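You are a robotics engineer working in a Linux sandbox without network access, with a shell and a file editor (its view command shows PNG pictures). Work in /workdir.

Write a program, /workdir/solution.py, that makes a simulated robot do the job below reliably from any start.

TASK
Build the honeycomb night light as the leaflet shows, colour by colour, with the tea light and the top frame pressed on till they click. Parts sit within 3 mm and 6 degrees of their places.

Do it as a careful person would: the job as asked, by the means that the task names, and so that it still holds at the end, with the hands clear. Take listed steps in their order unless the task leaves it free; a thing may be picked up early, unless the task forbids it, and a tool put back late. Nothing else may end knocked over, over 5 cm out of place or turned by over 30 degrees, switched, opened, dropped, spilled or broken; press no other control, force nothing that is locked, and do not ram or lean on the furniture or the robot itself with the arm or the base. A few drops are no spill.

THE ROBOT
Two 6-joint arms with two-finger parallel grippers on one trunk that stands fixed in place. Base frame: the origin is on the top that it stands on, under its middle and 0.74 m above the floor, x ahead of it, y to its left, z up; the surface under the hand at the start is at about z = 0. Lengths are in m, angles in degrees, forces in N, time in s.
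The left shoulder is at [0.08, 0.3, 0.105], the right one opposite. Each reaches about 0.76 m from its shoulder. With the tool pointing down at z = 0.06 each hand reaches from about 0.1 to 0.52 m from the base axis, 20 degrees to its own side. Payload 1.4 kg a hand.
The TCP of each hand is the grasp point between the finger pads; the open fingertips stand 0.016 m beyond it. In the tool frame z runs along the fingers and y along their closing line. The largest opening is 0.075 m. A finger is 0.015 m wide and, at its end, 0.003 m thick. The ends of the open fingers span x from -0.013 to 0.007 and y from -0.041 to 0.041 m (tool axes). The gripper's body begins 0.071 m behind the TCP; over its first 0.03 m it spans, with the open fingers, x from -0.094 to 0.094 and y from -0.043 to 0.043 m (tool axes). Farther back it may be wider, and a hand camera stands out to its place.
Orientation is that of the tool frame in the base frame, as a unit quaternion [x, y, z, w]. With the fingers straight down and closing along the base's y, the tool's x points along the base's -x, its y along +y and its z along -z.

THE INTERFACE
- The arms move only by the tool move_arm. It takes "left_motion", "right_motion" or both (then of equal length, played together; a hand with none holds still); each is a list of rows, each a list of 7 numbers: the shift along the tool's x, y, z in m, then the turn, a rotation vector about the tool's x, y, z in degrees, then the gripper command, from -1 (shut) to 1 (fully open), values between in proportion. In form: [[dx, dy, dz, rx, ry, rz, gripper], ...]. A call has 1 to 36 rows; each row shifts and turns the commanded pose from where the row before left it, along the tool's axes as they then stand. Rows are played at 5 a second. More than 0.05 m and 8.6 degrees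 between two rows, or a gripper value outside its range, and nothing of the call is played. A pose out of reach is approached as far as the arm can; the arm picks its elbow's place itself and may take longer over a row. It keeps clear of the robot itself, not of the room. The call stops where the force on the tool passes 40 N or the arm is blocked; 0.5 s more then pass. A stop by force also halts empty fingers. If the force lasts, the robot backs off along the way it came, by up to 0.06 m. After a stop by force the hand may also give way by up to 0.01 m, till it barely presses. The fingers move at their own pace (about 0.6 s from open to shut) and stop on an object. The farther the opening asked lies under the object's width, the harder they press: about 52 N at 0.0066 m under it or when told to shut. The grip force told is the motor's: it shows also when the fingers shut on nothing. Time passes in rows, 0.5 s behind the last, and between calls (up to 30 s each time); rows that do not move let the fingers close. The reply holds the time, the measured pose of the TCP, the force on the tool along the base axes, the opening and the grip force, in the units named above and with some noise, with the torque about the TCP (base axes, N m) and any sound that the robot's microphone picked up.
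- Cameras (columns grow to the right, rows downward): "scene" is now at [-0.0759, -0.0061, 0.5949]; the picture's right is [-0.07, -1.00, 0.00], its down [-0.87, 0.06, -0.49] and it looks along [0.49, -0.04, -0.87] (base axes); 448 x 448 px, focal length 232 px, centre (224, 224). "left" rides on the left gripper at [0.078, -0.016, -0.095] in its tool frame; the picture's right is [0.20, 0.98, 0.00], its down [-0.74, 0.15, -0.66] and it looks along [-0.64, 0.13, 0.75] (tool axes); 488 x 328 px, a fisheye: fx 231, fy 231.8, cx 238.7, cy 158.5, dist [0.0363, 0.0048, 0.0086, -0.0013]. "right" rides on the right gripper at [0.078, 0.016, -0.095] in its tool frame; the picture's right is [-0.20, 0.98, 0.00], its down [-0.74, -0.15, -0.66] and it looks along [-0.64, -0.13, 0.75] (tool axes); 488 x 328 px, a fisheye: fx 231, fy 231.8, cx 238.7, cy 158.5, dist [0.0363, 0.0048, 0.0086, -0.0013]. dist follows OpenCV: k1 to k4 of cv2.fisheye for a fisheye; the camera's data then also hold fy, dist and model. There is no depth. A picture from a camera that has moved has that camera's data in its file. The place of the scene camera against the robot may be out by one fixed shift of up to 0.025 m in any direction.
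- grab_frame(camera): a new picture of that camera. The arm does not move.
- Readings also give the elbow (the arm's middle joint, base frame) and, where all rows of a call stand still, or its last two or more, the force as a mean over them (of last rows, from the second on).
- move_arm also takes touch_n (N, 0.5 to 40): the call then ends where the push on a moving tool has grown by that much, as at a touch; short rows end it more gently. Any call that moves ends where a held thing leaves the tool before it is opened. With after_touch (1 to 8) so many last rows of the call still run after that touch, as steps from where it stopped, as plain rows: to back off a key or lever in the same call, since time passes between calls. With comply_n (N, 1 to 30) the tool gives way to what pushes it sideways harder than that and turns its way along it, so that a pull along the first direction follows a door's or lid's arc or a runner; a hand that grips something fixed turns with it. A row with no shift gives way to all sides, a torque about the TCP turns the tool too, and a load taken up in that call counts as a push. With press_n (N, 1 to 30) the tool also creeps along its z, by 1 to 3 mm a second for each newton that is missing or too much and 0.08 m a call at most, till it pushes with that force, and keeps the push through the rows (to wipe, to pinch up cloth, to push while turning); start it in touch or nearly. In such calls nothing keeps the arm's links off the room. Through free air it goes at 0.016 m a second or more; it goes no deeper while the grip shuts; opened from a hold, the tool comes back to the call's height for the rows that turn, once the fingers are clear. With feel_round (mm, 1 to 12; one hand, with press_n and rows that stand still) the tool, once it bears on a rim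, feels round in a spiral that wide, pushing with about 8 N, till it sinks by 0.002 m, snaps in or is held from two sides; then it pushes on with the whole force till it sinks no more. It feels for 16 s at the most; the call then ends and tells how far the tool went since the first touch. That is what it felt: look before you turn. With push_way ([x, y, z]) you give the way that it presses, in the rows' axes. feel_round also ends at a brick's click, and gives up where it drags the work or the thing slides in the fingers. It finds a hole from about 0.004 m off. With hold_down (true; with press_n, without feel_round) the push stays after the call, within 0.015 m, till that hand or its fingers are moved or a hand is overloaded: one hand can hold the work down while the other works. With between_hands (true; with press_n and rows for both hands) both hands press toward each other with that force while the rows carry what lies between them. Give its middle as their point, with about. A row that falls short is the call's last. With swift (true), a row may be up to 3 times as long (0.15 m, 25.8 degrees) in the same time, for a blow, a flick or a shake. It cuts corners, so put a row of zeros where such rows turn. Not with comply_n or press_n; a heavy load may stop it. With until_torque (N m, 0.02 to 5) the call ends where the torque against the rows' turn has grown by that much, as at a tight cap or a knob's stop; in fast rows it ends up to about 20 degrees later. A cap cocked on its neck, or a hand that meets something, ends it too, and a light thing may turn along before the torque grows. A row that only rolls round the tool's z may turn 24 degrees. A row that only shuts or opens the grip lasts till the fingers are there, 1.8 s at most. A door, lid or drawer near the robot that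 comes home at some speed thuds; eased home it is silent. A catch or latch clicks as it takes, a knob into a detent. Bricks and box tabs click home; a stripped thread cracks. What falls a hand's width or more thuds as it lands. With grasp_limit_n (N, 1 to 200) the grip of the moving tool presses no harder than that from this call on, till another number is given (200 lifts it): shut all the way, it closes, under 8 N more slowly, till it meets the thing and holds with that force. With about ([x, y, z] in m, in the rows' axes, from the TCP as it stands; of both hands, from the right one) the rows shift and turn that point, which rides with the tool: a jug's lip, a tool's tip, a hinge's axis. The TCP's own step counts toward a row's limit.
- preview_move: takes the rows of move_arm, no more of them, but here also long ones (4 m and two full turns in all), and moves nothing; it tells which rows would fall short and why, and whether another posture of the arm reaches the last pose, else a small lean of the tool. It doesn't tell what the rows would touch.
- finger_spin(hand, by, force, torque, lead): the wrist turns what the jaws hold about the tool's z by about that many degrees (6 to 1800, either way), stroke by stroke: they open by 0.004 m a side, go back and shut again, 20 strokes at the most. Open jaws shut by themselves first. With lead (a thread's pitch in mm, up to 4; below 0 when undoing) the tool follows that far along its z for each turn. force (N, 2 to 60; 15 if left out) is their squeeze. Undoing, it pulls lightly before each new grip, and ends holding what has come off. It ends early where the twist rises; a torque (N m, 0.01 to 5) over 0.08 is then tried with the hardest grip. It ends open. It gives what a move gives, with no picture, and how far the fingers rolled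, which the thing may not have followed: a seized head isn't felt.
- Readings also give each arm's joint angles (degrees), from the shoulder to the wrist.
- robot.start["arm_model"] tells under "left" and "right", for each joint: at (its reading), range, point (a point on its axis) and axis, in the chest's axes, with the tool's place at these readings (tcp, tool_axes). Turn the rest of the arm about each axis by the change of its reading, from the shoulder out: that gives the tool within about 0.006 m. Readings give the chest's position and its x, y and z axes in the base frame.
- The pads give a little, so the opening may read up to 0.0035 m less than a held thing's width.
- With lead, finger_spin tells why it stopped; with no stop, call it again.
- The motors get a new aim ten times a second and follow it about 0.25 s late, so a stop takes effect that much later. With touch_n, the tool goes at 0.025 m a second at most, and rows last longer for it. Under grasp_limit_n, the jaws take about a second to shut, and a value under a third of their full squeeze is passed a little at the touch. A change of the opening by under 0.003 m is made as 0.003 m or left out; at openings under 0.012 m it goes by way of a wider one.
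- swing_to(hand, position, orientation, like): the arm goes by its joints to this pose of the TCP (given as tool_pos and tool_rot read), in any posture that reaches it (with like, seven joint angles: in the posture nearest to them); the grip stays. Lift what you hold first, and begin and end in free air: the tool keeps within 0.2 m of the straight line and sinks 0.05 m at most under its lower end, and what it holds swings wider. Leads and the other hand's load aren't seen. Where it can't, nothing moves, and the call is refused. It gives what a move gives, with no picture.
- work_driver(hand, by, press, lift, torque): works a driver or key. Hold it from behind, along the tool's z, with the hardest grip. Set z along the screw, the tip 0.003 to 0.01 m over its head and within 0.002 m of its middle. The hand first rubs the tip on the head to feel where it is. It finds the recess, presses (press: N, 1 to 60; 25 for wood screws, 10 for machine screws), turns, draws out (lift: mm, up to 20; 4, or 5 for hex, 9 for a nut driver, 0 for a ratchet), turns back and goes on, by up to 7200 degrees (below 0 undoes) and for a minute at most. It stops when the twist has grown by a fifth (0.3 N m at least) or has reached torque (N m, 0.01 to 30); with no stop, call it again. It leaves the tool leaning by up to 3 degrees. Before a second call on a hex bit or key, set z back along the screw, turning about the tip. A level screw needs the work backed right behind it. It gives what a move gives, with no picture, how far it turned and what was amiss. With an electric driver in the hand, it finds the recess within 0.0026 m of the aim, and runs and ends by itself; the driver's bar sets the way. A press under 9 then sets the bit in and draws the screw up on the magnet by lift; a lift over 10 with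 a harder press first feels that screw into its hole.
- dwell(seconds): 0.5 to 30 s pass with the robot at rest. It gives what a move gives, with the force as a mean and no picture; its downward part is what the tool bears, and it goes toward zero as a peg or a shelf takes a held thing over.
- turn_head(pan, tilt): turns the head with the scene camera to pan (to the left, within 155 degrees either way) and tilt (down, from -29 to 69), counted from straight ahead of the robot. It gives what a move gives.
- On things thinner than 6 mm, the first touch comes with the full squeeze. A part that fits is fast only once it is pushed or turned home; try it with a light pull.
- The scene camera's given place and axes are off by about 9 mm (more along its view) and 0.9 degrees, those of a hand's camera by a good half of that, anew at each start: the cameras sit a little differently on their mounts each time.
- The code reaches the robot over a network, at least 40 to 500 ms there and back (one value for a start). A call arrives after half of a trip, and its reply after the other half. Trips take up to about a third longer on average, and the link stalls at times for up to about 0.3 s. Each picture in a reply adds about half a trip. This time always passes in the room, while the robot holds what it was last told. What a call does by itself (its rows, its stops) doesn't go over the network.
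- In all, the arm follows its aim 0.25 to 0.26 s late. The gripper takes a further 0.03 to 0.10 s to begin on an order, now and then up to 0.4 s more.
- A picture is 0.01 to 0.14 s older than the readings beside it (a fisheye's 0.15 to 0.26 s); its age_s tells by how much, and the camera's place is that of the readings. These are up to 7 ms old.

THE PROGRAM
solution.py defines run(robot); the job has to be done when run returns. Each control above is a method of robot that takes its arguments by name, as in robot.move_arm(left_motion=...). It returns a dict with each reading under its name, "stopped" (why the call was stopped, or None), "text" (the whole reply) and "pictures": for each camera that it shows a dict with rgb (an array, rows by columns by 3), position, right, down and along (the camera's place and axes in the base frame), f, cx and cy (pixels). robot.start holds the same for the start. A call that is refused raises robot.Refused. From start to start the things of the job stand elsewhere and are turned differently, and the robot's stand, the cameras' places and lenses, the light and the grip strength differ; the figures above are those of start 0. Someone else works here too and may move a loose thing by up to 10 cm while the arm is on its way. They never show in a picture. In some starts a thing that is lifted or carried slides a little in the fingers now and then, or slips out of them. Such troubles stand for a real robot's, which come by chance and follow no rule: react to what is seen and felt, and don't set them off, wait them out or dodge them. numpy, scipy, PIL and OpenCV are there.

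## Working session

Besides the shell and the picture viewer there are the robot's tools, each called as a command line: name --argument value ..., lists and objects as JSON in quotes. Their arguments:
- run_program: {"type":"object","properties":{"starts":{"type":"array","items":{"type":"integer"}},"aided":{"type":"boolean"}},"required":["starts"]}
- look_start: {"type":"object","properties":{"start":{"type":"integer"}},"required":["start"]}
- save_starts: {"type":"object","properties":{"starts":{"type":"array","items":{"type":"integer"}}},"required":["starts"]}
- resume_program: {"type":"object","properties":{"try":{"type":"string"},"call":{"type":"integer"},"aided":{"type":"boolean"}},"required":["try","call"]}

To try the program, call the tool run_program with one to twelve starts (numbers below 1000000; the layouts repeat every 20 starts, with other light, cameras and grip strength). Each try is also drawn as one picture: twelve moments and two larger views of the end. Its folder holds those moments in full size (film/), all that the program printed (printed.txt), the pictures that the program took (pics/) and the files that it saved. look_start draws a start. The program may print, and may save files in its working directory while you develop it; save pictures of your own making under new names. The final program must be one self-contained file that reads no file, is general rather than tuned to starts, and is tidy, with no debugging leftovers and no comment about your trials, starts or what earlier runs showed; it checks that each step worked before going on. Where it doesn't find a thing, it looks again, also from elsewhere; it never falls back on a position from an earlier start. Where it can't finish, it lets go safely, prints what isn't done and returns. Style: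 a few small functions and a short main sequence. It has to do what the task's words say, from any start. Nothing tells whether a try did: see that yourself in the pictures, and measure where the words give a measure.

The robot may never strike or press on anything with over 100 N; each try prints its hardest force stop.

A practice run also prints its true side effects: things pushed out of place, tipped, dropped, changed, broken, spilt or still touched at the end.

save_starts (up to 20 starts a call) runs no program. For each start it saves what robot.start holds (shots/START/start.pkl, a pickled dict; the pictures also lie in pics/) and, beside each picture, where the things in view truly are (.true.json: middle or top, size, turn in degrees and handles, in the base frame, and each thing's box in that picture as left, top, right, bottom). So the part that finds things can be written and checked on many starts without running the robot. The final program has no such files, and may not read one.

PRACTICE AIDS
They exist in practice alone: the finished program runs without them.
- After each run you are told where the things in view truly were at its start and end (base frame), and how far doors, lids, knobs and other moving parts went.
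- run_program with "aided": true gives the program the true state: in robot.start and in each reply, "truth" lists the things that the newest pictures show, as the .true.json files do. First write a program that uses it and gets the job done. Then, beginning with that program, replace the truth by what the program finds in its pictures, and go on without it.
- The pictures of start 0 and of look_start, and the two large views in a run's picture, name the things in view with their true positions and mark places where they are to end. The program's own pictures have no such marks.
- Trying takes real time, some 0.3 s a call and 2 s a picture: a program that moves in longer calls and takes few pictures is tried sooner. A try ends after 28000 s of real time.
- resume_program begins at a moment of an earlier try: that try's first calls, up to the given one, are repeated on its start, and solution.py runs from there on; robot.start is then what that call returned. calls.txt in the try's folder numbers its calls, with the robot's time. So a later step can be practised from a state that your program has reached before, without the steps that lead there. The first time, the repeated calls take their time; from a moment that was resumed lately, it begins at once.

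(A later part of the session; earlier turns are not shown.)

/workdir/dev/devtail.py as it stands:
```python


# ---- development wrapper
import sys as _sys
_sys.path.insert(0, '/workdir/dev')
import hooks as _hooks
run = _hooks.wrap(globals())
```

View /workdir/v/a.png

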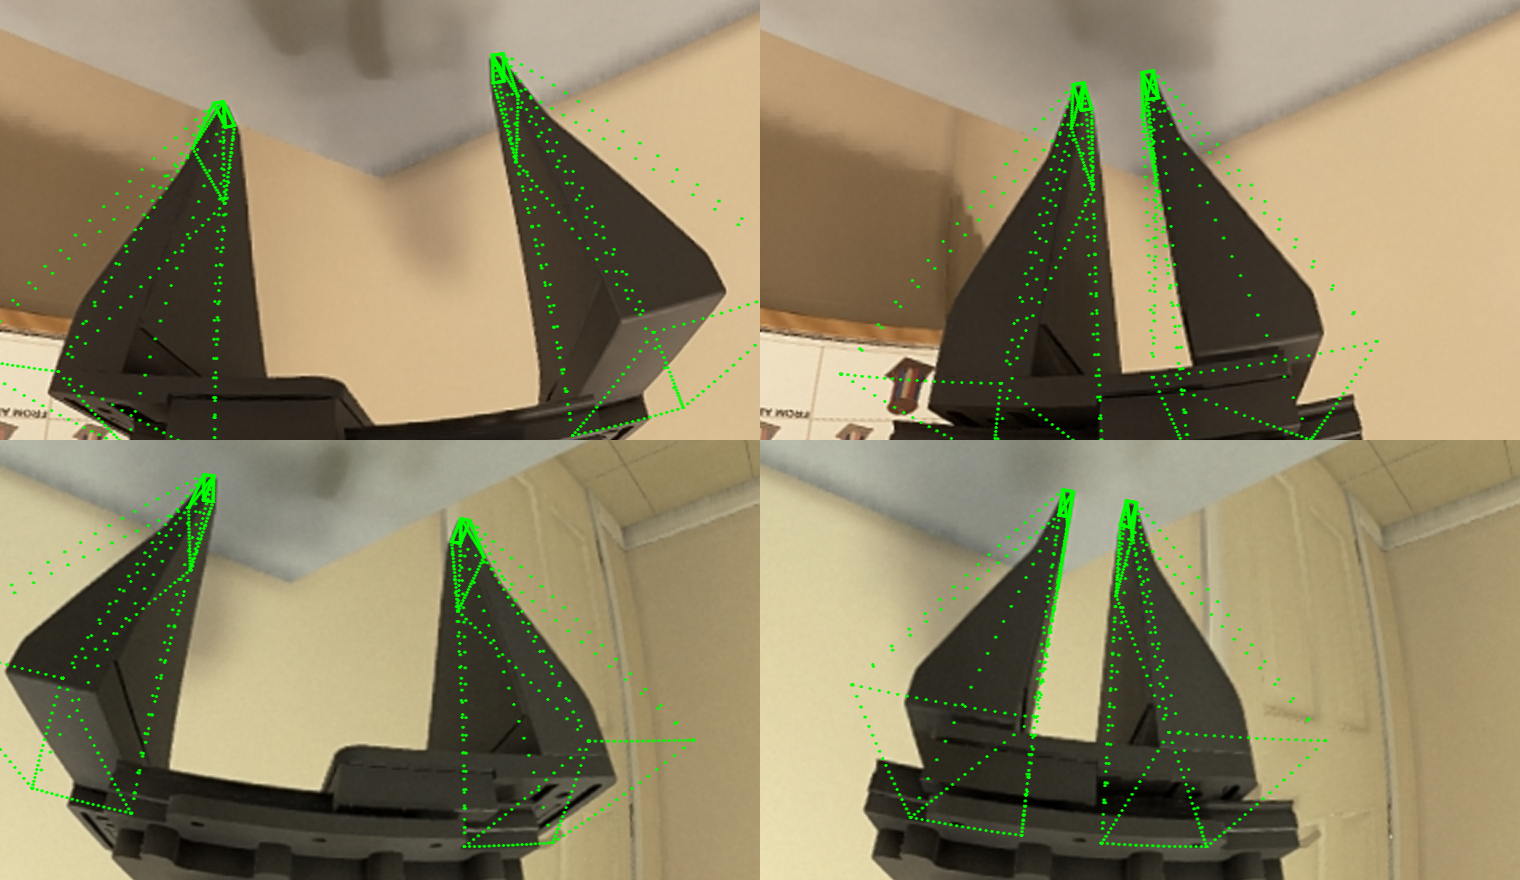

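```bash
cd /workdir && ls && cat mk.sh && cat src/a_geometry.py
```

```text
__pycache__
dev
mk.sh
pics
runs
shots
solution.py
src
start0
v
#!/bin/bash
# mk.sh [final]
cd /workdir; cat src/[a-z]_*.py > solution.py; cp solution.py dev/sol.py
[ "$1" = final ] || cat dev/devtail.py >> solution.py
python3 -m py_compile solution.py
"""Builds the honeycomb night light: tea light, blue, green, yellow and red bars, top frame.

Lengths are in mm, angles in degrees. Poses are 4 x 4 matrices in the frame of the craft
board (z = 0 on its top), whose printed grid tells a hand camera where it truly is.
"""
import itertools
import time

import cv2
import numpy as np
from numpy.linalg import inv, norm
from scipy.ndimage import gaussian_filter1d
from scipy.optimize import least_squares
from scipy.spatial import ConvexHull
from scipy.spatial.transform import Rotation

BOARD_TOP = 19.0
GRID = 20.0
PLATE_RADIUS, PLATE_TOP = 72.0, 7.7
RING_TOP = 11.7
DOWEL_CIRCLE, DOWEL_RADIUS, DOWEL_TOP = 55.0, 2.5, 62.8
BAR_HALF, BAR_RADIUS, BAR_HEIGHT = 29.5, 8.0, 10.0
LIGHT_RADIUS, LIGHT_HEIGHT, FLAME_TOP = 18.5, 19.2, 38.0
RAIL_TOP = 7.0
LAYERS = ("blue", "green", "yellow", "red")


class Trouble(Exception):
    """A step did not work; it may be tried again."""


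# ---------------------------------------------------------------- poses

def poses(twists):
    twists = np.array(twists, float).reshape(-1, 6)
    out = np.tile(np.eye(4), (len(twists), 1, 1))
    out[:, :3, :3] = Rotation.from_rotvec(twists[:, 3:], degrees=True).as_matrix()
    out[:, :3, 3] = twists[:, :3]
    return out


def pose(x=0, y=0, z=0, rx=0, ry=0, rz=0):
    return poses([x, y, z, rx, ry, rz])[0]


def twist(m):
    return np.r_[m[:3, 3], Rotation.from_matrix(m[:3, :3]).as_rotvec(degrees=True)]


def moved(m, points):
    return np.asarray(points) @ np.swapaxes(m[..., :3, :3], -1, -2) + m[..., None, :3, 3]


def heading(m):
    return np.degrees(np.arctan2(-m[0, 1], m[1, 1]))


def apart(a, b):
    return norm(a[:2, 3] - b[:2, 3])


def at_height(m, z):
    return pose(z=z - m[2, 3]) @ m


def unit(vectors):
    return vectors / np.maximum(norm(vectors, axis=-1, keepdims=True), 1e-9)


def lattice(reach, step):
    """All offsets within +-reach, about one step apart along each axis."""
    axes = [np.linspace(-r, r, 2 * int(np.ceil(r / s)) + 1) for r, s in zip(reach, step)]
    return np.array(list(itertools.product(*axes)))


def hexagon_side(k, z=0):
    return pose(rz=60 * k) @ pose(DOWEL_CIRCLE * np.sqrt(0.75), 0, z, rz=90)


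# ---------------------------------------------------------------- shapes of the parts

def circle(radius, count, start=0, sweep=360):
    angles = np.radians(start + (np.arange(count) + 0.5) * sweep / count)
    return radius * np.c_[np.cos(angles), np.sin(angles), np.zeros(count)]


class Shape:
    """Convex solids, and points on the edges that a picture shows of them."""

    def __init__(self, period=360):
        self.period = period
        self.corners, self.planes = [], []
        self.edges = np.zeros((0, 8))

    def add_solid(self, corners):
        self.corners.append(corners)
        self.planes.append(np.unique(ConvexHull(corners).equations.round(5), axis=0))

    def add_edges(self, points, tangents, wall=0, bulge=0):
        """wall: height to the twin edge; bulge: radius of the cylinder whose flank it is."""
        extra = np.tile([wall, bulge], (len(points), 1))
        self.edges = np.vstack([self.edges, np.c_[points, unit(tangents), extra]])

    def add_rim(self, points, wall=0):
        self.add_edges(points, np.roll(points, -1, 0) - np.roll(points, 1, 0), wall)

    def add_prism(self, outline, height, corners=None):
        corners = outline if corners is None else corners
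        self.add_solid(np.vstack([corners, corners + [0, 0, height]]))
        self.add_rim(outline + [0, 0, height], -height)
        self.add_rim(outline, height)

    def add_flanks(self, foot, radius, height):
        axis = foot + np.outer(np.arange(3, height - 3, 3), [0, 0, 1])
        for bulge in (radius, -radius):
            self.add_edges(axis, np.tile([0.0, 0, 1], (len(axis), 1)), bulge=bulge)

    def add_link(self, place, height, holes=True):
        flank = np.linspace([-BAR_HALF, -BAR_RADIUS, 0], [BAR_HALF, -BAR_RADIUS, 0], 19)[1:-1]
        half = np.vstack([flank, circle(BAR_RADIUS, 9, -90, 180) + [BAR_HALF, 0, 0]])
        self.add_prism(moved(place, np.vstack([half, -half])), height)
        for x in (-DOWEL_CIRCLE / 2, DOWEL_CIRCLE / 2) if holes else ():
            self.add_rim(moved(place, circle(DOWEL_RADIUS, 14) + [x, 0, height]))

    def hides(self, eye, points):
        """Which points lie behind a solid as seen from the eye (both in the shape's frame)."""
        hidden = np.zeros(len(points), bool)
        for planes in self.planes:
            rate = (points - eye) @ planes[:, :3].T + 1e-12
            cut = -(planes[:, :3] @ eye + planes[:, 3] + 0.15) / rate
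            enter = np.where(rate < 0, cut, 0).max(1)
            hidden |= enter < np.where(rate > 0, cut, 1).min(1).clip(max=1)
        return hidden


def plate_shape():
    shape = Shape(60)
    corners = circle(PLATE_RADIUS, 6)
    sides = [np.linspace(a, b, 24)[1:-1] for a, b in zip(corners, np.roll(corners, -1, 0))]
    shape.add_solid(np.vstack([corners, corners + [0, 0, PLATE_TOP]]))
    shape.add_rim(np.vstack(sides) + [0, 0, PLATE_TOP])
    for foot in circle(DOWEL_CIRCLE, 6) + [0, 0, PLATE_TOP]:
        ring = circle(DOWEL_RADIUS, 8) + foot
        shape.add_solid(np.vstack([ring, ring + [0, 0, DOWEL_TOP - PLATE_TOP]]))
        shape.add_flanks(foot, DOWEL_RADIUS, DOWEL_TOP - PLATE_TOP)
    return shape


def bar_shape():
    shape = Shape(180)
    shape.add_link(pose(), BAR_HEIGHT)
    return shape


def frame_shape():
    shape = Shape(120)
    for k in range(6):
        upper = k % 2 == 0
        shape.add_link(hexagon_side(k, upper * BAR_HEIGHT / 2), BAR_HEIGHT / 2, upper)
    return shape


def light_shape():
    shape = Shape(1)
    shape.add_prism(circle(LIGHT_RADIUS, 36), LIGHT_HEIGHT, circle(LIGHT_RADIUS, 16))
    shape.add_flanks(np.zeros(3), LIGHT_RADIUS, LIGHT_HEIGHT)
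    shape.add_solid(np.vstack([circle(5, 6) + [0, 0, LIGHT_HEIGHT], circle(3, 6) + [0, 0, FLAME_TOP]]))
    return shape


def finger_shape(gap):
    """The fingers in the hand's frame: origin between the tips, z up, x away from the camera."""
    shape = Shape()
    wedge = np.array([[-1, 0, 0], [8, 0, 0], [-1, 3, 0], [8, 3, 0], [-6, 0, 25], [14, 0, 25],
                      [-18, 1, 85], [34, 1, 85], [-18, 26, 85], [34, 26, 85]], float)
    for side in (1, -1):
        shape.add_solid((wedge + [0, gap / 2, 0]) * [1, side, 1])
    return shape


SHAPES = dict.fromkeys(LAYERS, bar_shape())
SHAPES.update(plate=plate_shape(), frame=frame_shape(), light=light_shape())


class Part:
    def __init__(self, kind, place, shape=None):
        self.kind, self.pose, self.shape = kind, place, shape or SHAPES[kind]
```

```bash
cd /workdir && cat src/b_vision.py
```

```text
# ---------------------------------------------------------------- pictures

# hue from, hue to, saturation from, saturation to; the board counts as neutral grey
COLOURS = {"blue": (195, 240, 0.4, 1), "green": (95, 155, 0.3, 1), "yellow": (41, 80, 0.42, 1),
           "red": (-20, 16, 0.4, 1), "frame": (18, 38, 0.46, 1), "plate": (15, 130, 0.04, 0.5),
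           "light": (-60, 300, 0, 0.22)}
RESTING = np.array([10, 10, 0.2, 0.1, 0.1, 10])


def sample(image, uv, how=cv2.INTER_LINEAR):
    uv = np.clip(uv, -50, 2000).astype(np.float32)
    if uv.ndim == 2:
        return sample(image, uv[None], how)[0]
    return cv2.remap(image, uv[..., 0], uv[..., 1], how, borderMode=cv2.BORDER_REPLICATE)


class View:
    """One picture, the camera's pose and its lens."""

    def __init__(self, picture, camera):
        self.camera = camera
        self.rgb = picture["rgb"].astype(np.float32)
        self.focal = np.array([picture["f"], picture.get("fy", picture["f"])])
        self.centre = np.array([picture["cx"], picture["cy"]])
        self.angles = np.linspace(0, 1.5, 1500)
        self.radii = np.tan(self.angles)
        if "dist" in picture:
            self.radii = self.angles * np.polyval([*picture["dist"][::-1], 1], self.angles ** 2)
        smooth = cv2.GaussianBlur(self.rgb, (0, 0), 0.9)
        value = smooth.max(2)
        board = np.median(smooth[(value < 115) & (value > 30) & (smooth.min(2) > value / 2)], 0)
        self.hsv = cv2.cvtColor(smooth / board, cv2.COLOR_RGB2HSV)
        du, dv = (cv2.Sobel(smooth, -1, *order, scale=1 / 8) for order in ((1, 0), (0, 1)))
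        self.slopes = np.dstack([(du * du).sum(2), 2 * (du * dv).sum(2), (dv * dv).sum(2)])

    def project(self, points):
        p = (points - self.camera[:3, 3]) @ self.camera[:3, :3]
        off_axis = np.maximum(np.hypot(p[..., 0], p[..., 1]), 1e-9)
        radius = np.interp(np.arctan2(off_axis, p[..., 2]), self.angles, self.radii)
        return p[..., :2] * (radius / off_axis)[..., None] * self.focal + self.centre

    def rays(self, uv):
        flat = (uv - self.centre) / self.focal
        angle = np.interp(norm(flat, axis=1), self.radii, self.angles)
        return np.c_[unit(flat) * np.sin(angle)[:, None], np.cos(angle)] @ self.camera[:3, :3].T

    def covers(self, uv):
        size = np.array(self.rgb.shape[1::-1])
        return ((uv > 3) & (uv < size - 4)).all(-1) & (norm(uv - self.centre, axis=-1) < 250)

    def outline(self, place, points, tangents):
        """Pixels of edge points, and the edges' normals there."""
        uv = self.project(moved(place, points))
        along = unit(self.project(moved(place, points + 0.1 * tangents)) - uv)
        return uv, along[..., ::-1] * [-1, 1]

    def colour_mask(self, kind):
        hue_from, hue_to, pale, strong = COLOURS[kind]
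        hue, saturation, value = cv2.split(self.hsv)
        return (((hue - hue_from) % 360 <= hue_to - hue_from) & (saturation >= pale)
                & (saturation <= strong) & (value > (0.8 if pale > 0.2 else 1.4))).astype(np.float32)

    def visible_edges(self, part, blockers):
        eye = moved(inv(part.pose), self.camera[:3, 3])[0]
        points, tangents, wall, bulge = np.split(part.shape.edges, [3, 6, 7], axis=1)
        points = points + bulge * unit(np.cross(tangents, eye - points))
        uv, normals = self.outline(part.pose, points, tangents)
        twins = points + wall * [0, 0, 1]
        spacing = abs(((self.project(moved(part.pose, twins)) - uv) * normals).sum(1))
        keep = self.covers(uv) & ((spacing > 2.5) | (wall[:, 0] == 0) | part.shape.hides(eye, twins))
        for other in {part, *blockers}:
            change = inv(other.pose) @ part.pose
            keep[keep] = ~other.shape.hides(moved(change, eye)[0], moved(change, points[keep]))
        return points[keep], tangents[keep]

    def crossings(self, uv, normals, window, lines):
        """Offset along each normal to the best colour step (or light line), and its weight."""
        steps = np.arange(-window - 4, window + 4.1, 0.5)
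        across = uv[:, None] + steps[:, None] * normals[:, None]
        along = normals[:, None, ::-1] * [1, -1]
        shifts = range(-3, 4) if lines else (-0.7, 0, 0.7)
        profile = np.mean([sample(self.rgb, across + s * along, cv2.INTER_CUBIC) for s in shifts], 0)
        if lines:
            answer = -2 * gaussian_filter1d(profile.mean(2), 2.2, 1, order=2, truncate=6)
        else:
            answer = norm(gaussian_filter1d(profile, 1.4, 1, order=1), axis=2) / 5 - 0.3
        best = np.where(abs(steps) <= window, answer, -np.inf).argmax(1)
        before, top, after = (answer[np.arange(len(uv)), best + k] for k in (-1, 0, 1))
        fine = np.clip((after - before) / np.maximum(2 * top - before - after, 1e-9), -1, 1) / 4
        return steps[best] + fine, np.clip(top, 0, 1) * (top >= np.maximum(before, after))

    def snap(self, place, points, tangents, spread, lines=False, prior=None):
        """Pulls edge points onto the picture. Gives the pose and which points agree with it."""
        prior = place if prior is None else prior
        probes = poses(np.vstack([np.zeros(6), 0.01 * np.eye(6)]))
        for window in (3, 2, 1.5, 1.5):
            uv, normals = self.outline(place, points, tangents)
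            offset, weight = self.crossings(uv, normals, window, lines)
            for _ in range(3):
                miss = ((self.project(moved(place @ probes, points)) - uv) * normals).sum(2) - offset
                slope = (miss[1:] - miss[0]) / 0.01
                trust = weight * (window / 3 / ((window / 3) ** 2 + miss[0] ** 2)) ** 2
                pull = slope @ (trust * miss[0]) + twist(inv(prior) @ place) / np.square(spread)
                stiffness = (slope * trust) @ slope.T + np.diag(1 / np.square(spread))
                place = place @ pose(*-np.linalg.solve(stiffness, pull))
        return place, (weight > 0.1) & (abs(miss[0]) < 0.7)

    def best_of(self, places, points, tangents):
        """The pose that lays the edge points on the strongest colour steps."""
        pick = slice(None, None, len(points) // 100 + 1)
        scores = []
        for batch in np.array_split(places, len(places) // 1000 + 1):
            uv, n = self.outline(batch, points[pick], tangents[pick])
            square = (sample(self.slopes, uv) * (n[..., [0, 0, 1]] * n[..., [0, 1, 1]])).sum(2)
            scores.append((np.tanh(np.sqrt(square.clip(0)) / 25) * self.covers(uv)).sum(1))
        return places[np.concatenate(scores).argmax()]

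    def fit(self, part, blockers, spread, reach=None):
        """Measures a part near its pose. Gives the pose and the share of edges that agree."""
        trial = Part(part.kind, part.pose, part.shape)
        blockers = [other for other in blockers if other is not part]
        edges = self.visible_edges(trial, blockers)
        if reach is not None and len(edges[0]) >= 20:
            size = norm(edges[0], axis=1).max()
            steps = [1.5] * 3 + [np.degrees(2 / size)] * 3
            trial.pose = self.best_of(part.pose @ poses(lattice(reach, steps)), *edges)
            edges = self.visible_edges(trial, blockers)
        if len(edges[0]) < 20:
            return part.pose, 0.0
        place, agree = self.snap(trial.pose, *edges, spread, prior=part.pose)
        return place, agree.mean()


def bare_board(view, blockers):
    """Mask of the dark, even pixels that no finger or part is known to cover."""
    value = cv2.GaussianBlur(view.rgb.max(2), (0, 0), 1.5)
    even = cv2.morphologyEx(value, cv2.MORPH_GRADIENT, np.ones((7, 7))) < 16
    mask = (even & (view.hsv[..., 2] < 1.5) & (view.hsv[..., 1] < 0.3)).astype(np.uint8)
    for part in blockers:
        for corners in part.shape.corners:
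            uv = view.project(moved(part.pose, corners)).astype(np.int32)
            cv2.fillConvexPoly(mask, cv2.convexHull(uv), 0)
    return mask


def search_grid(view, mask, reach):
    """Tries heights and turns of the camera till the light lines repeat at the grid's pitch."""
    grey = view.rgb.mean(2)
    lines = (cv2.GaussianBlur(grey, (0, 0), 1) - cv2.GaussianBlur(grey, (0, 0), 2.2)) * mask
    v, u = np.unravel_index(np.argsort(-lines, axis=None)[:mask.sum() // 16:2], lines.shape)
    rays = view.rays(np.c_[u, v])
    rays = rays[rays[:, 2] < -0.45].astype(np.float32)
    best = (0, view.camera)
    for turn in poses(lattice([0, 0, 0, *reach[1:]], [1, 1, 1, 1.2, 1.2, 1.5])):
        turned = rays @ turn[:3, :3].T.astype(np.float32)
        heights = view.camera[2, 3] + lattice(reach[:1], [4])
        phase = (2 * np.pi / GRID * heights[..., None]).astype(np.float32) * turned[:, :2] / turned[:, 2:]
        waves = np.cos(phase).sum(1) + 1j * np.sin(phase).sum(1)
        k = abs(waves).prod(1).argmax()
        if abs(waves[k]).prod() > best[0]:
            shift = np.angle(waves[k]) / (2 * np.pi) * GRID - view.camera[:2, 3]
            camera = turn @ view.camera
            camera[:3, 3] = [*view.camera[:2, 3] + shift - GRID * np.round(shift / GRID), *heights[k]]
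            best = (abs(waves[k]).prod(), camera)
    view.camera = best[1]


def snap_grid(view, mask):
    """Refines the camera's pose on the grid lines and tells whether they agree with it."""
    origin = pose(*GRID * np.round(view.camera[:2, 3] / GRID))
    line = lattice([12 * GRID, 12 * GRID, 0], [GRID, 5, 1]) + [0, 2.5, 0]
    points = np.vstack([line, line[:, [1, 0, 2]]])
    tangents = np.repeat([[0.0, 1, 0], [1, 0, 0]], len(line), axis=0)
    uv = view.project(moved(origin, points))
    keep = view.covers(uv) & (sample(mask, uv, cv2.INTER_NEAREST) > 0)
    keep &= norm(points, axis=1) < min(12 * GRID, 2 * view.camera[2, 3])
    if keep.sum() < 60:
        return False
    place, agree = view.snap(origin, points[keep], tangents[keep], [10, 10, 10, 3, 3, 3], lines=True)
    view.camera = origin @ inv(place) @ view.camera
    return agree.mean() > 0.6


def locate_camera(view, blockers, first):
    mask = bare_board(view, blockers)
    guess = view.camera
    for reach in [(20, 9, 9, 20)] if first else [(0, 0, 0, 0), (4, 1.2, 1.2, 1.5), (12, 4, 4, 4)]:
        search_grid(view, mask, reach)
        if snap_grid(view, mask) and (not first or snap_grid(view, mask)):
            return True
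        view.camera = guess
    return False


def footprint(shape, turn, cell):
    """A filter that gives 1 where a mask shows just the shape from above, with a clear margin."""
    half = int(max(norm(c[:, :2], axis=1).max() for c in shape.corners) / cell) + 8
    inside = np.zeros((2 * half + 1,) * 2, np.uint8)
    for corners in shape.corners:
        uv = (moved(pose(rz=turn), corners)[:, 1::-1] / cell + half).round().astype(np.int32)
        cv2.fillConvexPoly(inside, cv2.convexHull(uv), 1)
    margin = cv2.dilate(inside, np.ones((11, 11))) - cv2.dilate(inside, np.ones((3, 3)))
    return (inside / inside.sum() - margin / margin.sum()).astype(np.float32)


def spot(view, kind, around, reach, least=0.4):
    """Rough poses of things with this kind's colour and outline, the likeliest first."""
    shape, cell = SHAPES[kind], 2.0
    foot, top = {"plate": (0, PLATE_TOP), "light": (0, 12)}.get(kind, (RAIL_TOP, RAIL_TOP + 7))
    x, y = np.mgrid[-reach[0]:reach[0]:cell, -reach[1]:reach[1]:cell] + around[:2, 3, None, None]
    uv = view.project(np.dstack([x, y, np.full_like(x, top)]))
    mask = sample(view.colour_mask(kind), uv) * view.covers(uv)
    turns = np.arange(-shape.period / 2, shape.period / 2, 6)
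    scores = np.array([cv2.filter2D(mask, -1, footprint(shape, turn, cell),
                                    borderType=cv2.BORDER_CONSTANT) for turn in turns])
    found = []
    while scores.max() > least and len(found) < 5:
        k, i, j = np.unravel_index(scores.argmax(), scores.shape)
        found.append(Part(kind, pose(x[i, j], y[i, j], foot, rz=turns[k])))
        scores[:, np.hypot(x - x[i, j], y - y[i, j]) < 35] = 0
    return found


def measure(view, part, blockers):
    """Fits a roughly known part at each height it may lie at. Tells whether it is there."""
    eye, results = view.camera[:3, 3], []
    for foot in (0,) if part.kind == "plate" else (RAIL_TOP, 0):
        along = (part.pose[:3, 3] - eye) * (foot - part.pose[2, 3]) / (part.pose[2, 3] - eye[2])
        trial = Part(part.kind, pose(*along) @ part.pose)
        spread = RESTING if part.kind == "plate" else [10, 10, 2, 0.5, 1, 10]
        results.append(view.fit(trial, blockers, spread, (9, 9, 0, 0, 0, min(8, part.shape.period - 1))))
    place, share = max(results, key=lambda result: result[1])
    if share > 0.55:
        part.pose = place
    return share > 0.55


def fingertips(view, gap):
    """Pixels of the two dark fingertips before a light background; the view is in the hand's frame."""
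    zoom, found = 4, []
    for side in (1, -1):
        corner = view.project(np.array([0, side * gap / 2, 0])).astype(int) - 38
        window = view.rgb[corner[1]:corner[1] + 86, corner[0]:corner[0] + 76].mean(2)
        window = cv2.resize(cv2.GaussianBlur(window, (0, 0), 0.7), None, fx=zoom, fy=zoom)
        dark = (window < np.percentile(window, 2) + 40).astype(np.uint8)
        labels = cv2.connectedComponents(dark)[1]
        v, u = np.nonzero(labels == labels[-1, window[-1].argmin()])
        tip = v < v.min() + 4 * zoom
        if v.min() == 0 or np.ptp(u[tip]) > 14 * zoom:
            return None
        found.append(corner + (np.array([u[tip].mean(), v[tip].mean()]) + 0.5) / zoom - 0.5)
    return np.array(found)
```

```bash
cd /workdir && cat src/c_arm.py; cat dev/devtail.py; cat dev/t1.py; cat dev/vis0.py; cat dev/base.py
```

```text
# ---------------------------------------------------------------- arms

TCP = pose(1, 0, 16, ry=180)
LOWEST = np.array([-145, -85, 18, -85, 5, -115])
HIGHEST = np.array([170, 115, 172, 85.5, 175, 115])
FRICTION = np.array([0.45, 1.45, 0.85, 0.8, 0.6, 0.65])
SAG = np.array([0, 0.2, 0.25, 0, 0, 0])
WRIST = [3, 4, 5]


def forward(side, q):
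    return (pose(60, 300 * side, 105, rz=-side * q[0]) @ pose(20, ry=q[1]) @ pose(z=264, ry=q[2] - 90)
            @ pose(245, 0, 60, ry=q[3] - 90) @ pose(z=-74, rx=side * (q[4] - 90))
            @ pose(rz=side * q[5]) @ pose(-45, 0, -182.3))


def inverse(side, hand):
    wrist = (hand @ [45, 0, 182.3, 1])[:3] - [60, 300 * side, 105]
    swing = np.degrees(np.arctan2(wrist[1], wrist[0]))
    turn = Rotation.from_matrix((pose(rz=-swing) @ hand)[:3, :3])
    pitch, roll, spin = turn.as_euler("YXZ", degrees=True)
    out = np.hypot(*wrist[:2]) - 20 + 74 * np.sin(np.radians(pitch))
    up = wrist[2] + 74 * np.cos(np.radians(pitch))
    upper, fore = 264, np.hypot(245, 60)
    bend = np.arccos(np.clip((out ** 2 + up ** 2 - upper ** 2 - fore ** 2) / (2 * upper * fore), -1, 1))
    shoulder = np.degrees(np.arctan2(out, up) - np.arctan2(fore * np.sin(bend), upper + fore * np.cos(bend)))
    elbow = np.degrees(bend + np.arctan2(60, 245))
    return np.array([-side * swing, shoulder, elbow, pitch + 180 - shoulder - elbow, 90 + side * roll, side * spin])


def leeway(q):
    return min((q - LOWEST).min(), (HIGHEST - q).min())


def camera_pose(picture):
    axes = Rotation.from_matrix(np.array([picture[k] for k in ("right", "down", "along")]).T)
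    return pose(*1000 * np.array(picture["position"]), *axes.as_rotvec(degrees=True))


class Arm:
    """One arm, with what its camera has taught about the errors of its readings."""

    def __init__(self, robot, name):
        self.robot, self.name, self.side = robot, name, 1 if name == "left" else -1
        self.board = pose(z=BOARD_TOP)
        self.offsets = np.zeros(6)
        self.sightings = []
        self.kick = 1.5 * FRICTION
        self.opening = 75.0
        self.held = self.grip = None
        self.read(robot.start)
        self.command = forward(self.side, self.q)
        self.mount = inv(self.command) @ camera_pose(robot.start["pictures"][name])

    def read(self, reply):
        turn = Rotation.from_quat(reply[self.name + "_tool_rot"]).as_rotvec(degrees=True)
        self.q = inverse(self.side, pose(*1000 * np.array(reply[self.name + "_tool_pos"]), *turn) @ inv(TCP))
        self.gap = 1000 * reply[self.name + "_finger_gap"]
        self.reply = reply

    def hand_at(self, q):
        return inv(self.board) @ forward(self.side, q + self.offsets)

    @property
    def hand(self):
        return self.hand_at(self.q)

    @property
    def fingers(self):
        return Part("fingers", self.hand, finger_shape(self.gap))

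    def joints(self, hand):
        return inverse(self.side, self.board @ hand) - self.offsets

    def outward(self, place):
        """Heading from the shoulder to a place."""
        x, y = place[:2, 3] - (inv(self.board) @ [60, 300 * self.side, 0, 1])[:2]
        return np.degrees(np.arctan2(y, x))

    def nearest_joints(self, hand):
        """Joints for the pose, with the fingers leaning outward as far as the reach needs."""
        pivot = pose(*hand[:3, 3], rz=self.outward(hand))
        for lean in range(60):
            q = self.joints(pivot @ pose(ry=-lean) @ inv(pivot) @ hand)
            if q[3] <= HIGHEST[3] and q[2] >= LOWEST[2]:
                break
        return np.clip(q, LOWEST, HIGHEST)

    def play(self, path, **options):
        """Commands one set of joint angles a row."""
        for first in range(0, len(path), 36):
            rows = []
            for q in path[first:first + 36]:
                aim = forward(self.side, q - SAG)
                step = twist(inv(self.command @ TCP) @ aim @ TCP) / [1000, 1000, 1000, 1, 1, 1]
                rows.append([*step.tolist(), self.opening / 37.5 - 1])
                self.command = aim
            self.read(self.robot.move_arm(**{self.name + "_motion": rows}, **options))
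            if self.reply["stopped"]:
                self.command = forward(self.side, self.q)
                raise Trouble(f"the {self.name} arm was stopped: {self.reply['stopped']}")

    def go(self, *hands, pace=25):
        """Moves in straight lines, each joint's command leading by what its friction holds back."""
        path = [self.q]
        for hand in hands:
            start, end = path[-1], self.nearest_joints(hand)
            a, b = self.hand_at(start), self.hand_at(end)
            turn = max(norm(twist(inv(a) @ b)[3:]), abs(end - start).max())
            count = int(max(norm(b[:3, 3] - a[:3, 3]) / pace, turn / 5)) + 1
            for t in np.arange(1, count + 1) / count:
                between = self.hand_at(start + t * (end - start))
                between[:3, 3] = a[:3, 3] + t * (b[:3, 3] - a[:3, 3])
                path.append(self.nearest_joints(between))
        lead, rows = np.zeros(6), []
        for before, q in zip(path, path[1:]):
            lead = np.clip(lead + 5 * (q - before), -FRICTION, FRICTION)
            rows.append(q + lead)
        self.play(self.paced([(path[-2] + 2 * path[-1]) / 3 + lead if k == 0 else row
                              for k, row in zip(range(1 - len(rows), 3), rows + rows[-1:] * 2)] + path[-1:]))

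    def paced(self, rows):
        """Adds rows wherever a step would turn the tool farther than one row may."""
        out, last = [], inverse(self.side, self.command) + SAG
        for q in rows:
            step = twist(inv(forward(self.side, last)) @ forward(self.side, q))
            count = int(max(norm(step[:3]) / 40, norm(step[3:]) / 7.5)) + 1
            out.extend(np.linspace(last, q, count + 1)[1:])
            last = q
        return out

    def nudge(self, change):
        """Shifts stuck joints by a fraction of a degree with one short pulse."""
        before, way = self.q, np.sign(change)
        self.play([before + way * self.kick + 1.8 * change, before + change])
        short = way * (change - (self.q - before))
        self.kick = np.clip(self.kick + 0.8 * np.clip(short, -0.3, 0.3), 0.8 * FRICTION, 3 * FRICTION)

    def open_to(self, opening):
        self.opening = float(opening)
        self.play(self.paced([self.q] * 2))

    def picture(self):
        time.sleep(0.3)
        return self.robot.grab_frame(camera=self.name)["pictures"][self.name]

    def look(self):
        """Takes a picture and corrects the hand's pose by the grid in it."""
        view = View(self.picture(), self.hand @ self.mount)
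        view.sure = locate_camera(view, [self.fingers], first=not self.sightings)
        if view.sure:
            self.learn(view.camera @ inv(self.mount))
        return view

    def learn(self, hand):
        """Fits the board's place to well-spread sightings, and the joints' offsets to this one."""
        if len(self.sightings) < 12 and all(apart(hand, seen) > 30 for _, seen in self.sightings):
            self.sightings.append((self.q, hand))

            def misfit(x):
                board = pose(*x[:3], rz=x[3])
                offsets = np.array([inverse(self.side, board @ seen) - q for q, seen in self.sightings])
                mean = offsets.mean(0)
                return np.r_[(offsets - mean).ravel() / 0.25, mean / 2, (x[2] - BOARD_TOP) / 2]

            x = least_squares(misfit, twist(self.board)[[0, 1, 2, 5]], loss="soft_l1").x
            self.board = pose(*x[:3], rz=x[3])
        self.offsets = inverse(self.side, self.board @ hand) - self.q

    def shift_origin(self, change):
        self.board = self.board @ inv(change)
        self.sightings = [(q, change @ seen) for q, seen in self.sightings]

    def parking(self, turn=0):
        return inv(self.board) @ pose(340, 520 * self.side, 150, rz=self.side * (40 + turn)) @ pose(ry=-25)

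    def find_fingertips(self):
        """Corrects the camera's place on the hand by where it sees the fingertips."""
        for turn in (0, -20, 20, 40):
            self.go(self.parking(turn))
            view = View(self.picture(), self.mount)
            seen = fingertips(view, self.gap)
            if seen is not None:
                tips = np.array([[1, side * (self.gap / 2 + 1), 1] for side in (1, -1)])
                result = least_squares(lambda x: (view.project(tips - x) - seen).ravel(), np.zeros(3))
                if norm(result.fun) < 3 and norm(result.x) < 20:
                    self.mount = pose(*result.x) @ self.mount
                    return
        raise Trouble(f"the {self.name} camera does not show its fingertips")




# ---- development wrapper
import sys as _sys
_sys.path.insert(0, '/workdir/dev')
import hooks as _hooks
run = _hooks.wrap(globals())
import sol as S, time
from cal import *
np.set_printoptions(precision=2,suppress=True,linewidth=170,floatmode='fixed',sign=' ')
out=pickle.load(open('dev/cal1.pkl','rb'))
class R0: pass
ims=[]
for run in ['005_start12','005_start11']:
  F,L=frames(f'runs/{run}/log.pkl');B=boardpose(L);B[:3,3]*=1000;B=B@S.pose(0,10)
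  R0.start=L[0][2];A={h:S.Arm(R0,h) for h in SG}
  for i in (0,23):
    h,tag,p,r,_=F[i];a=A[h];a.read(r);a.go=lambda *x:0;a.picture=lambda:p
    m=a.mount;a.find_fingertips();print(h,(a.mount-m)[:3,3])
    for k in (i,i+3):
      a.read(F[k][3]);v=S.View(F[k][2],a.mount);sets=[]
      for c in S.finger_shape(a.gap).corners:
        for s in S.ConvexHull(c).simplices:
          for e in range(3): sets.append((v.project(np.linspace(c[s[e]],c[s[e-1]],20)),(0,255,0)))
      if run[-1]=='2': ims.append(draw(F[k][2],sets,2,(60,90,440,310)))
  for i in (5,9,13,17,21,28,35,40):
    h,tag,p,r,_=F[i];a=A[h];a.read(r);a.board=B;a.offsets=np.zeros(6)
    v=S.View(p,a.hand@a.mount);t=time.time();ok=S.locate_camera(v,[a.fingers],True);t=time.time()-t
    M=inv(out[run,i]);M[:3,3]*=1000;M=S.pose(0,-10)@M
    s=''
    v.camera=M;f=S.Part('f',M@inv(a.mount),S.finger_shape(a.gap))
    for kind in S.SHAPES:
        for c in S.spot(v,kind,a.hand,(160,200)):
            okk=S.measure(v,c,[f]);s+=' %s%s(%.1f %.1f %.1f %.1f)'%(kind[:2],'' if okk else '!',*(S.twist(c.pose)[[0,1,2,5]]+[0,10,0,0]))
    print(i,ok,'%.1fs'%t,s)
cv2.imwrite('v/a.png',tile(ims,2))
import cv2
from base import *
from scipy.optimize import least_squares
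inv=np.linalg.inv
def campose(p): return T(Rot.from_matrix(np.array([p['right'],p['down'],p['along']]).T).as_matrix(),p['position'])
def app(M,P): return np.asarray(P)@M[:3,:3].T+M[:3,3]
def proj(p,X):
    if 'dist' not in p: return X[...,:2]/X[...,2:]*p['f']+[p['cx'],p['cy']]
    r=np.maximum(np.hypot(X[...,0],X[...,1]),1e-9);t=np.arctan2(r,X[...,2]);k=p['dist']
    d=t*(1+k[0]*t**2+k[1]*t**4+k[2]*t**6+k[3]*t**8)/r
    return X[...,:2]*d[...,None]*[p['f'],p['fy']]+[p['cx'],p['cy']]
def ex(v): return T(Rot.from_rotvec(v[3:6]).as_matrix(),v[:3])
def lg(M): return np.r_[M[:3,3]*1000,Rot.from_matrix(M[:3,:3]).as_rotvec(degrees=True)]
def frames(f):
    L=pickle.load(open(f,'rb'));out=[];r=None
    for n,a,x in L:
        if 'clock' in x: r=x
        if n=='grab_frame': out.append((a['camera'],a.get('tag'),x['pictures'][a['camera']],r,x.get('truth')))
    return out,L
def draw(p,sets,z=3,crop=None):
    im=cv2.resize(p['rgb'][...,::-1],None,fx=z,fy=z,interpolation=cv2.INTER_CUBIC)
    for uv,c in sets:
        for u,v in uv:
            if abs(u)<2000 and abs(v)<2000: cv2.circle(im,(int(((u+.5)*z-.5)*16),int(((v+.5)*z-.5)*16)),12,c,-1,cv2.LINE_AA,4)
    if crop: im=im[crop[1]*z:crop[3]*z,crop[0]*z:crop[2]*z]
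    return im
def tile(ims,n):
    ims=list(ims)
    while len(ims)%n: ims.append(np.zeros_like(ims[0]))
    return np.vstack([np.hstack(ims[i:i+n]) for i in range(0,len(ims),n)])
import numpy as np, pickle, time
from scipy.spatial.transform import Rotation as Rot
def rz(a): return Rot.from_euler('z',a,degrees=True).as_matrix()
def ry(a): return Rot.from_euler('y',a,degrees=True).as_matrix()
def rx(a): return Rot.from_euler('x',a,degrees=True).as_matrix()
D0=np.diag([-1.,1,-1])
def down(yaw,pitch=0): return rz(yaw)@ry(-pitch)@D0
def T(R=None,p=None):
    M=np.eye(4)
    if R is not None: M[:3,:3]=R
    if p is not None: M[:3,3]=p
    return M
def pose(r,h): return T(Rot.from_quat(r[h+'_tool_rot']).as_matrix(),r[h+'_tool_pos'])
def joints(r,h): return np.delete(np.array(r[h+'_joint angles']),2)
SG={'left':1,'right':-1}
def fk(h,q):
    s=SG[h]
    R=rz(-s*q[0]);p=np.array([0.06,0.3*s,0.105])+R@[0.02,0,0]
    R=R@ry(q[1]);p=p+R@[0,0,0.264]
    R=R@ry(q[2]-90);p=p+R@[0.245,0,0.06]
    R=R@ry(q[3]-90);p=p+R@[0,0,-0.074]
    R=R@rx(s*(q[4]-90))@rz(s*q[5]);p=p+R@[-0.044,0,-0.1663]
    return T(R@D0,p)
def ik(h,M):
    s=SG[h]
    R=M[:3,:3]@D0
    w=M[:3,3]-R@[-0.044,0,-0.1663]-[0.06,0.3*s,0.105]
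    a1=np.degrees(np.arctan2(w[1],w[0]))
    sm,a5,a6=Rot.from_matrix(rz(-a1)@R).as_euler('YXZ',degrees=True)
    e=rz(-a1)@w+ry(sm)@[0,0,0.074]-[0.02,0,0]
    l1,l2=0.264,np.hypot(0.245,0.06);d=np.hypot(e[0],e[2])
    c=(d*d-l1*l1-l2*l2)/(2*l1*l2)
    if abs(c)>1: return np.full(6,np.nan)
    b=np.arccos(c)
    q2=np.degrees(np.arctan2(e[0],e[2])-np.arctan2(l2*np.sin(b),l1+l2*c))
    q3=np.degrees(b)+np.degrees(np.arctan2(0.06,0.245))
    return np.array([-s*a1,q2,q3,sm+180-q2-q3,90+s*a5,s*a6])
def row(A,B,g):
    D=np.linalg.inv(A)@B
    return [float(v) for v in (*D[:3,3],*Rot.from_matrix(D[:3,:3]).as_rotvec(degrees=True),g)]
def line(A,B,step=0.03,ang=7):
    rv=Rot.from_matrix(A[:3,:3].T@B[:3,:3]).as_rotvec()
    n=int(max(1,np.ceil(np.linalg.norm(B[:3,3]-A[:3,3])/step),np.ceil(np.degrees(np.linalg.norm(rv))/ang)))
    return [T(A[:3,:3]@Rot.from_rotvec(rv*i/n).as_matrix(),A[:3,3]+(B[:3,3]-A[:3,3])*i/n) for i in range(n+1)]
def rows(A,B,g,**k):
    L=line(A,B,**k)
    return [row(a,b,g) for a,b in zip(L,L[1:])]
class Logged:
    def __init__(s,robot): s.robot=robot;s.log=[('start',{},robot.start)];s.start=robot.start;s.Refused=robot.Refused;s.tag=''
    def __getattr__(s,n):
        def f(**k):
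            r=getattr(s.robot,n)(**k);s.log.append((n,dict(k,tag=s.tag),r));return r
        return f
    def save(s): pickle.dump(s.log,open('log.pkl','wb'))
```

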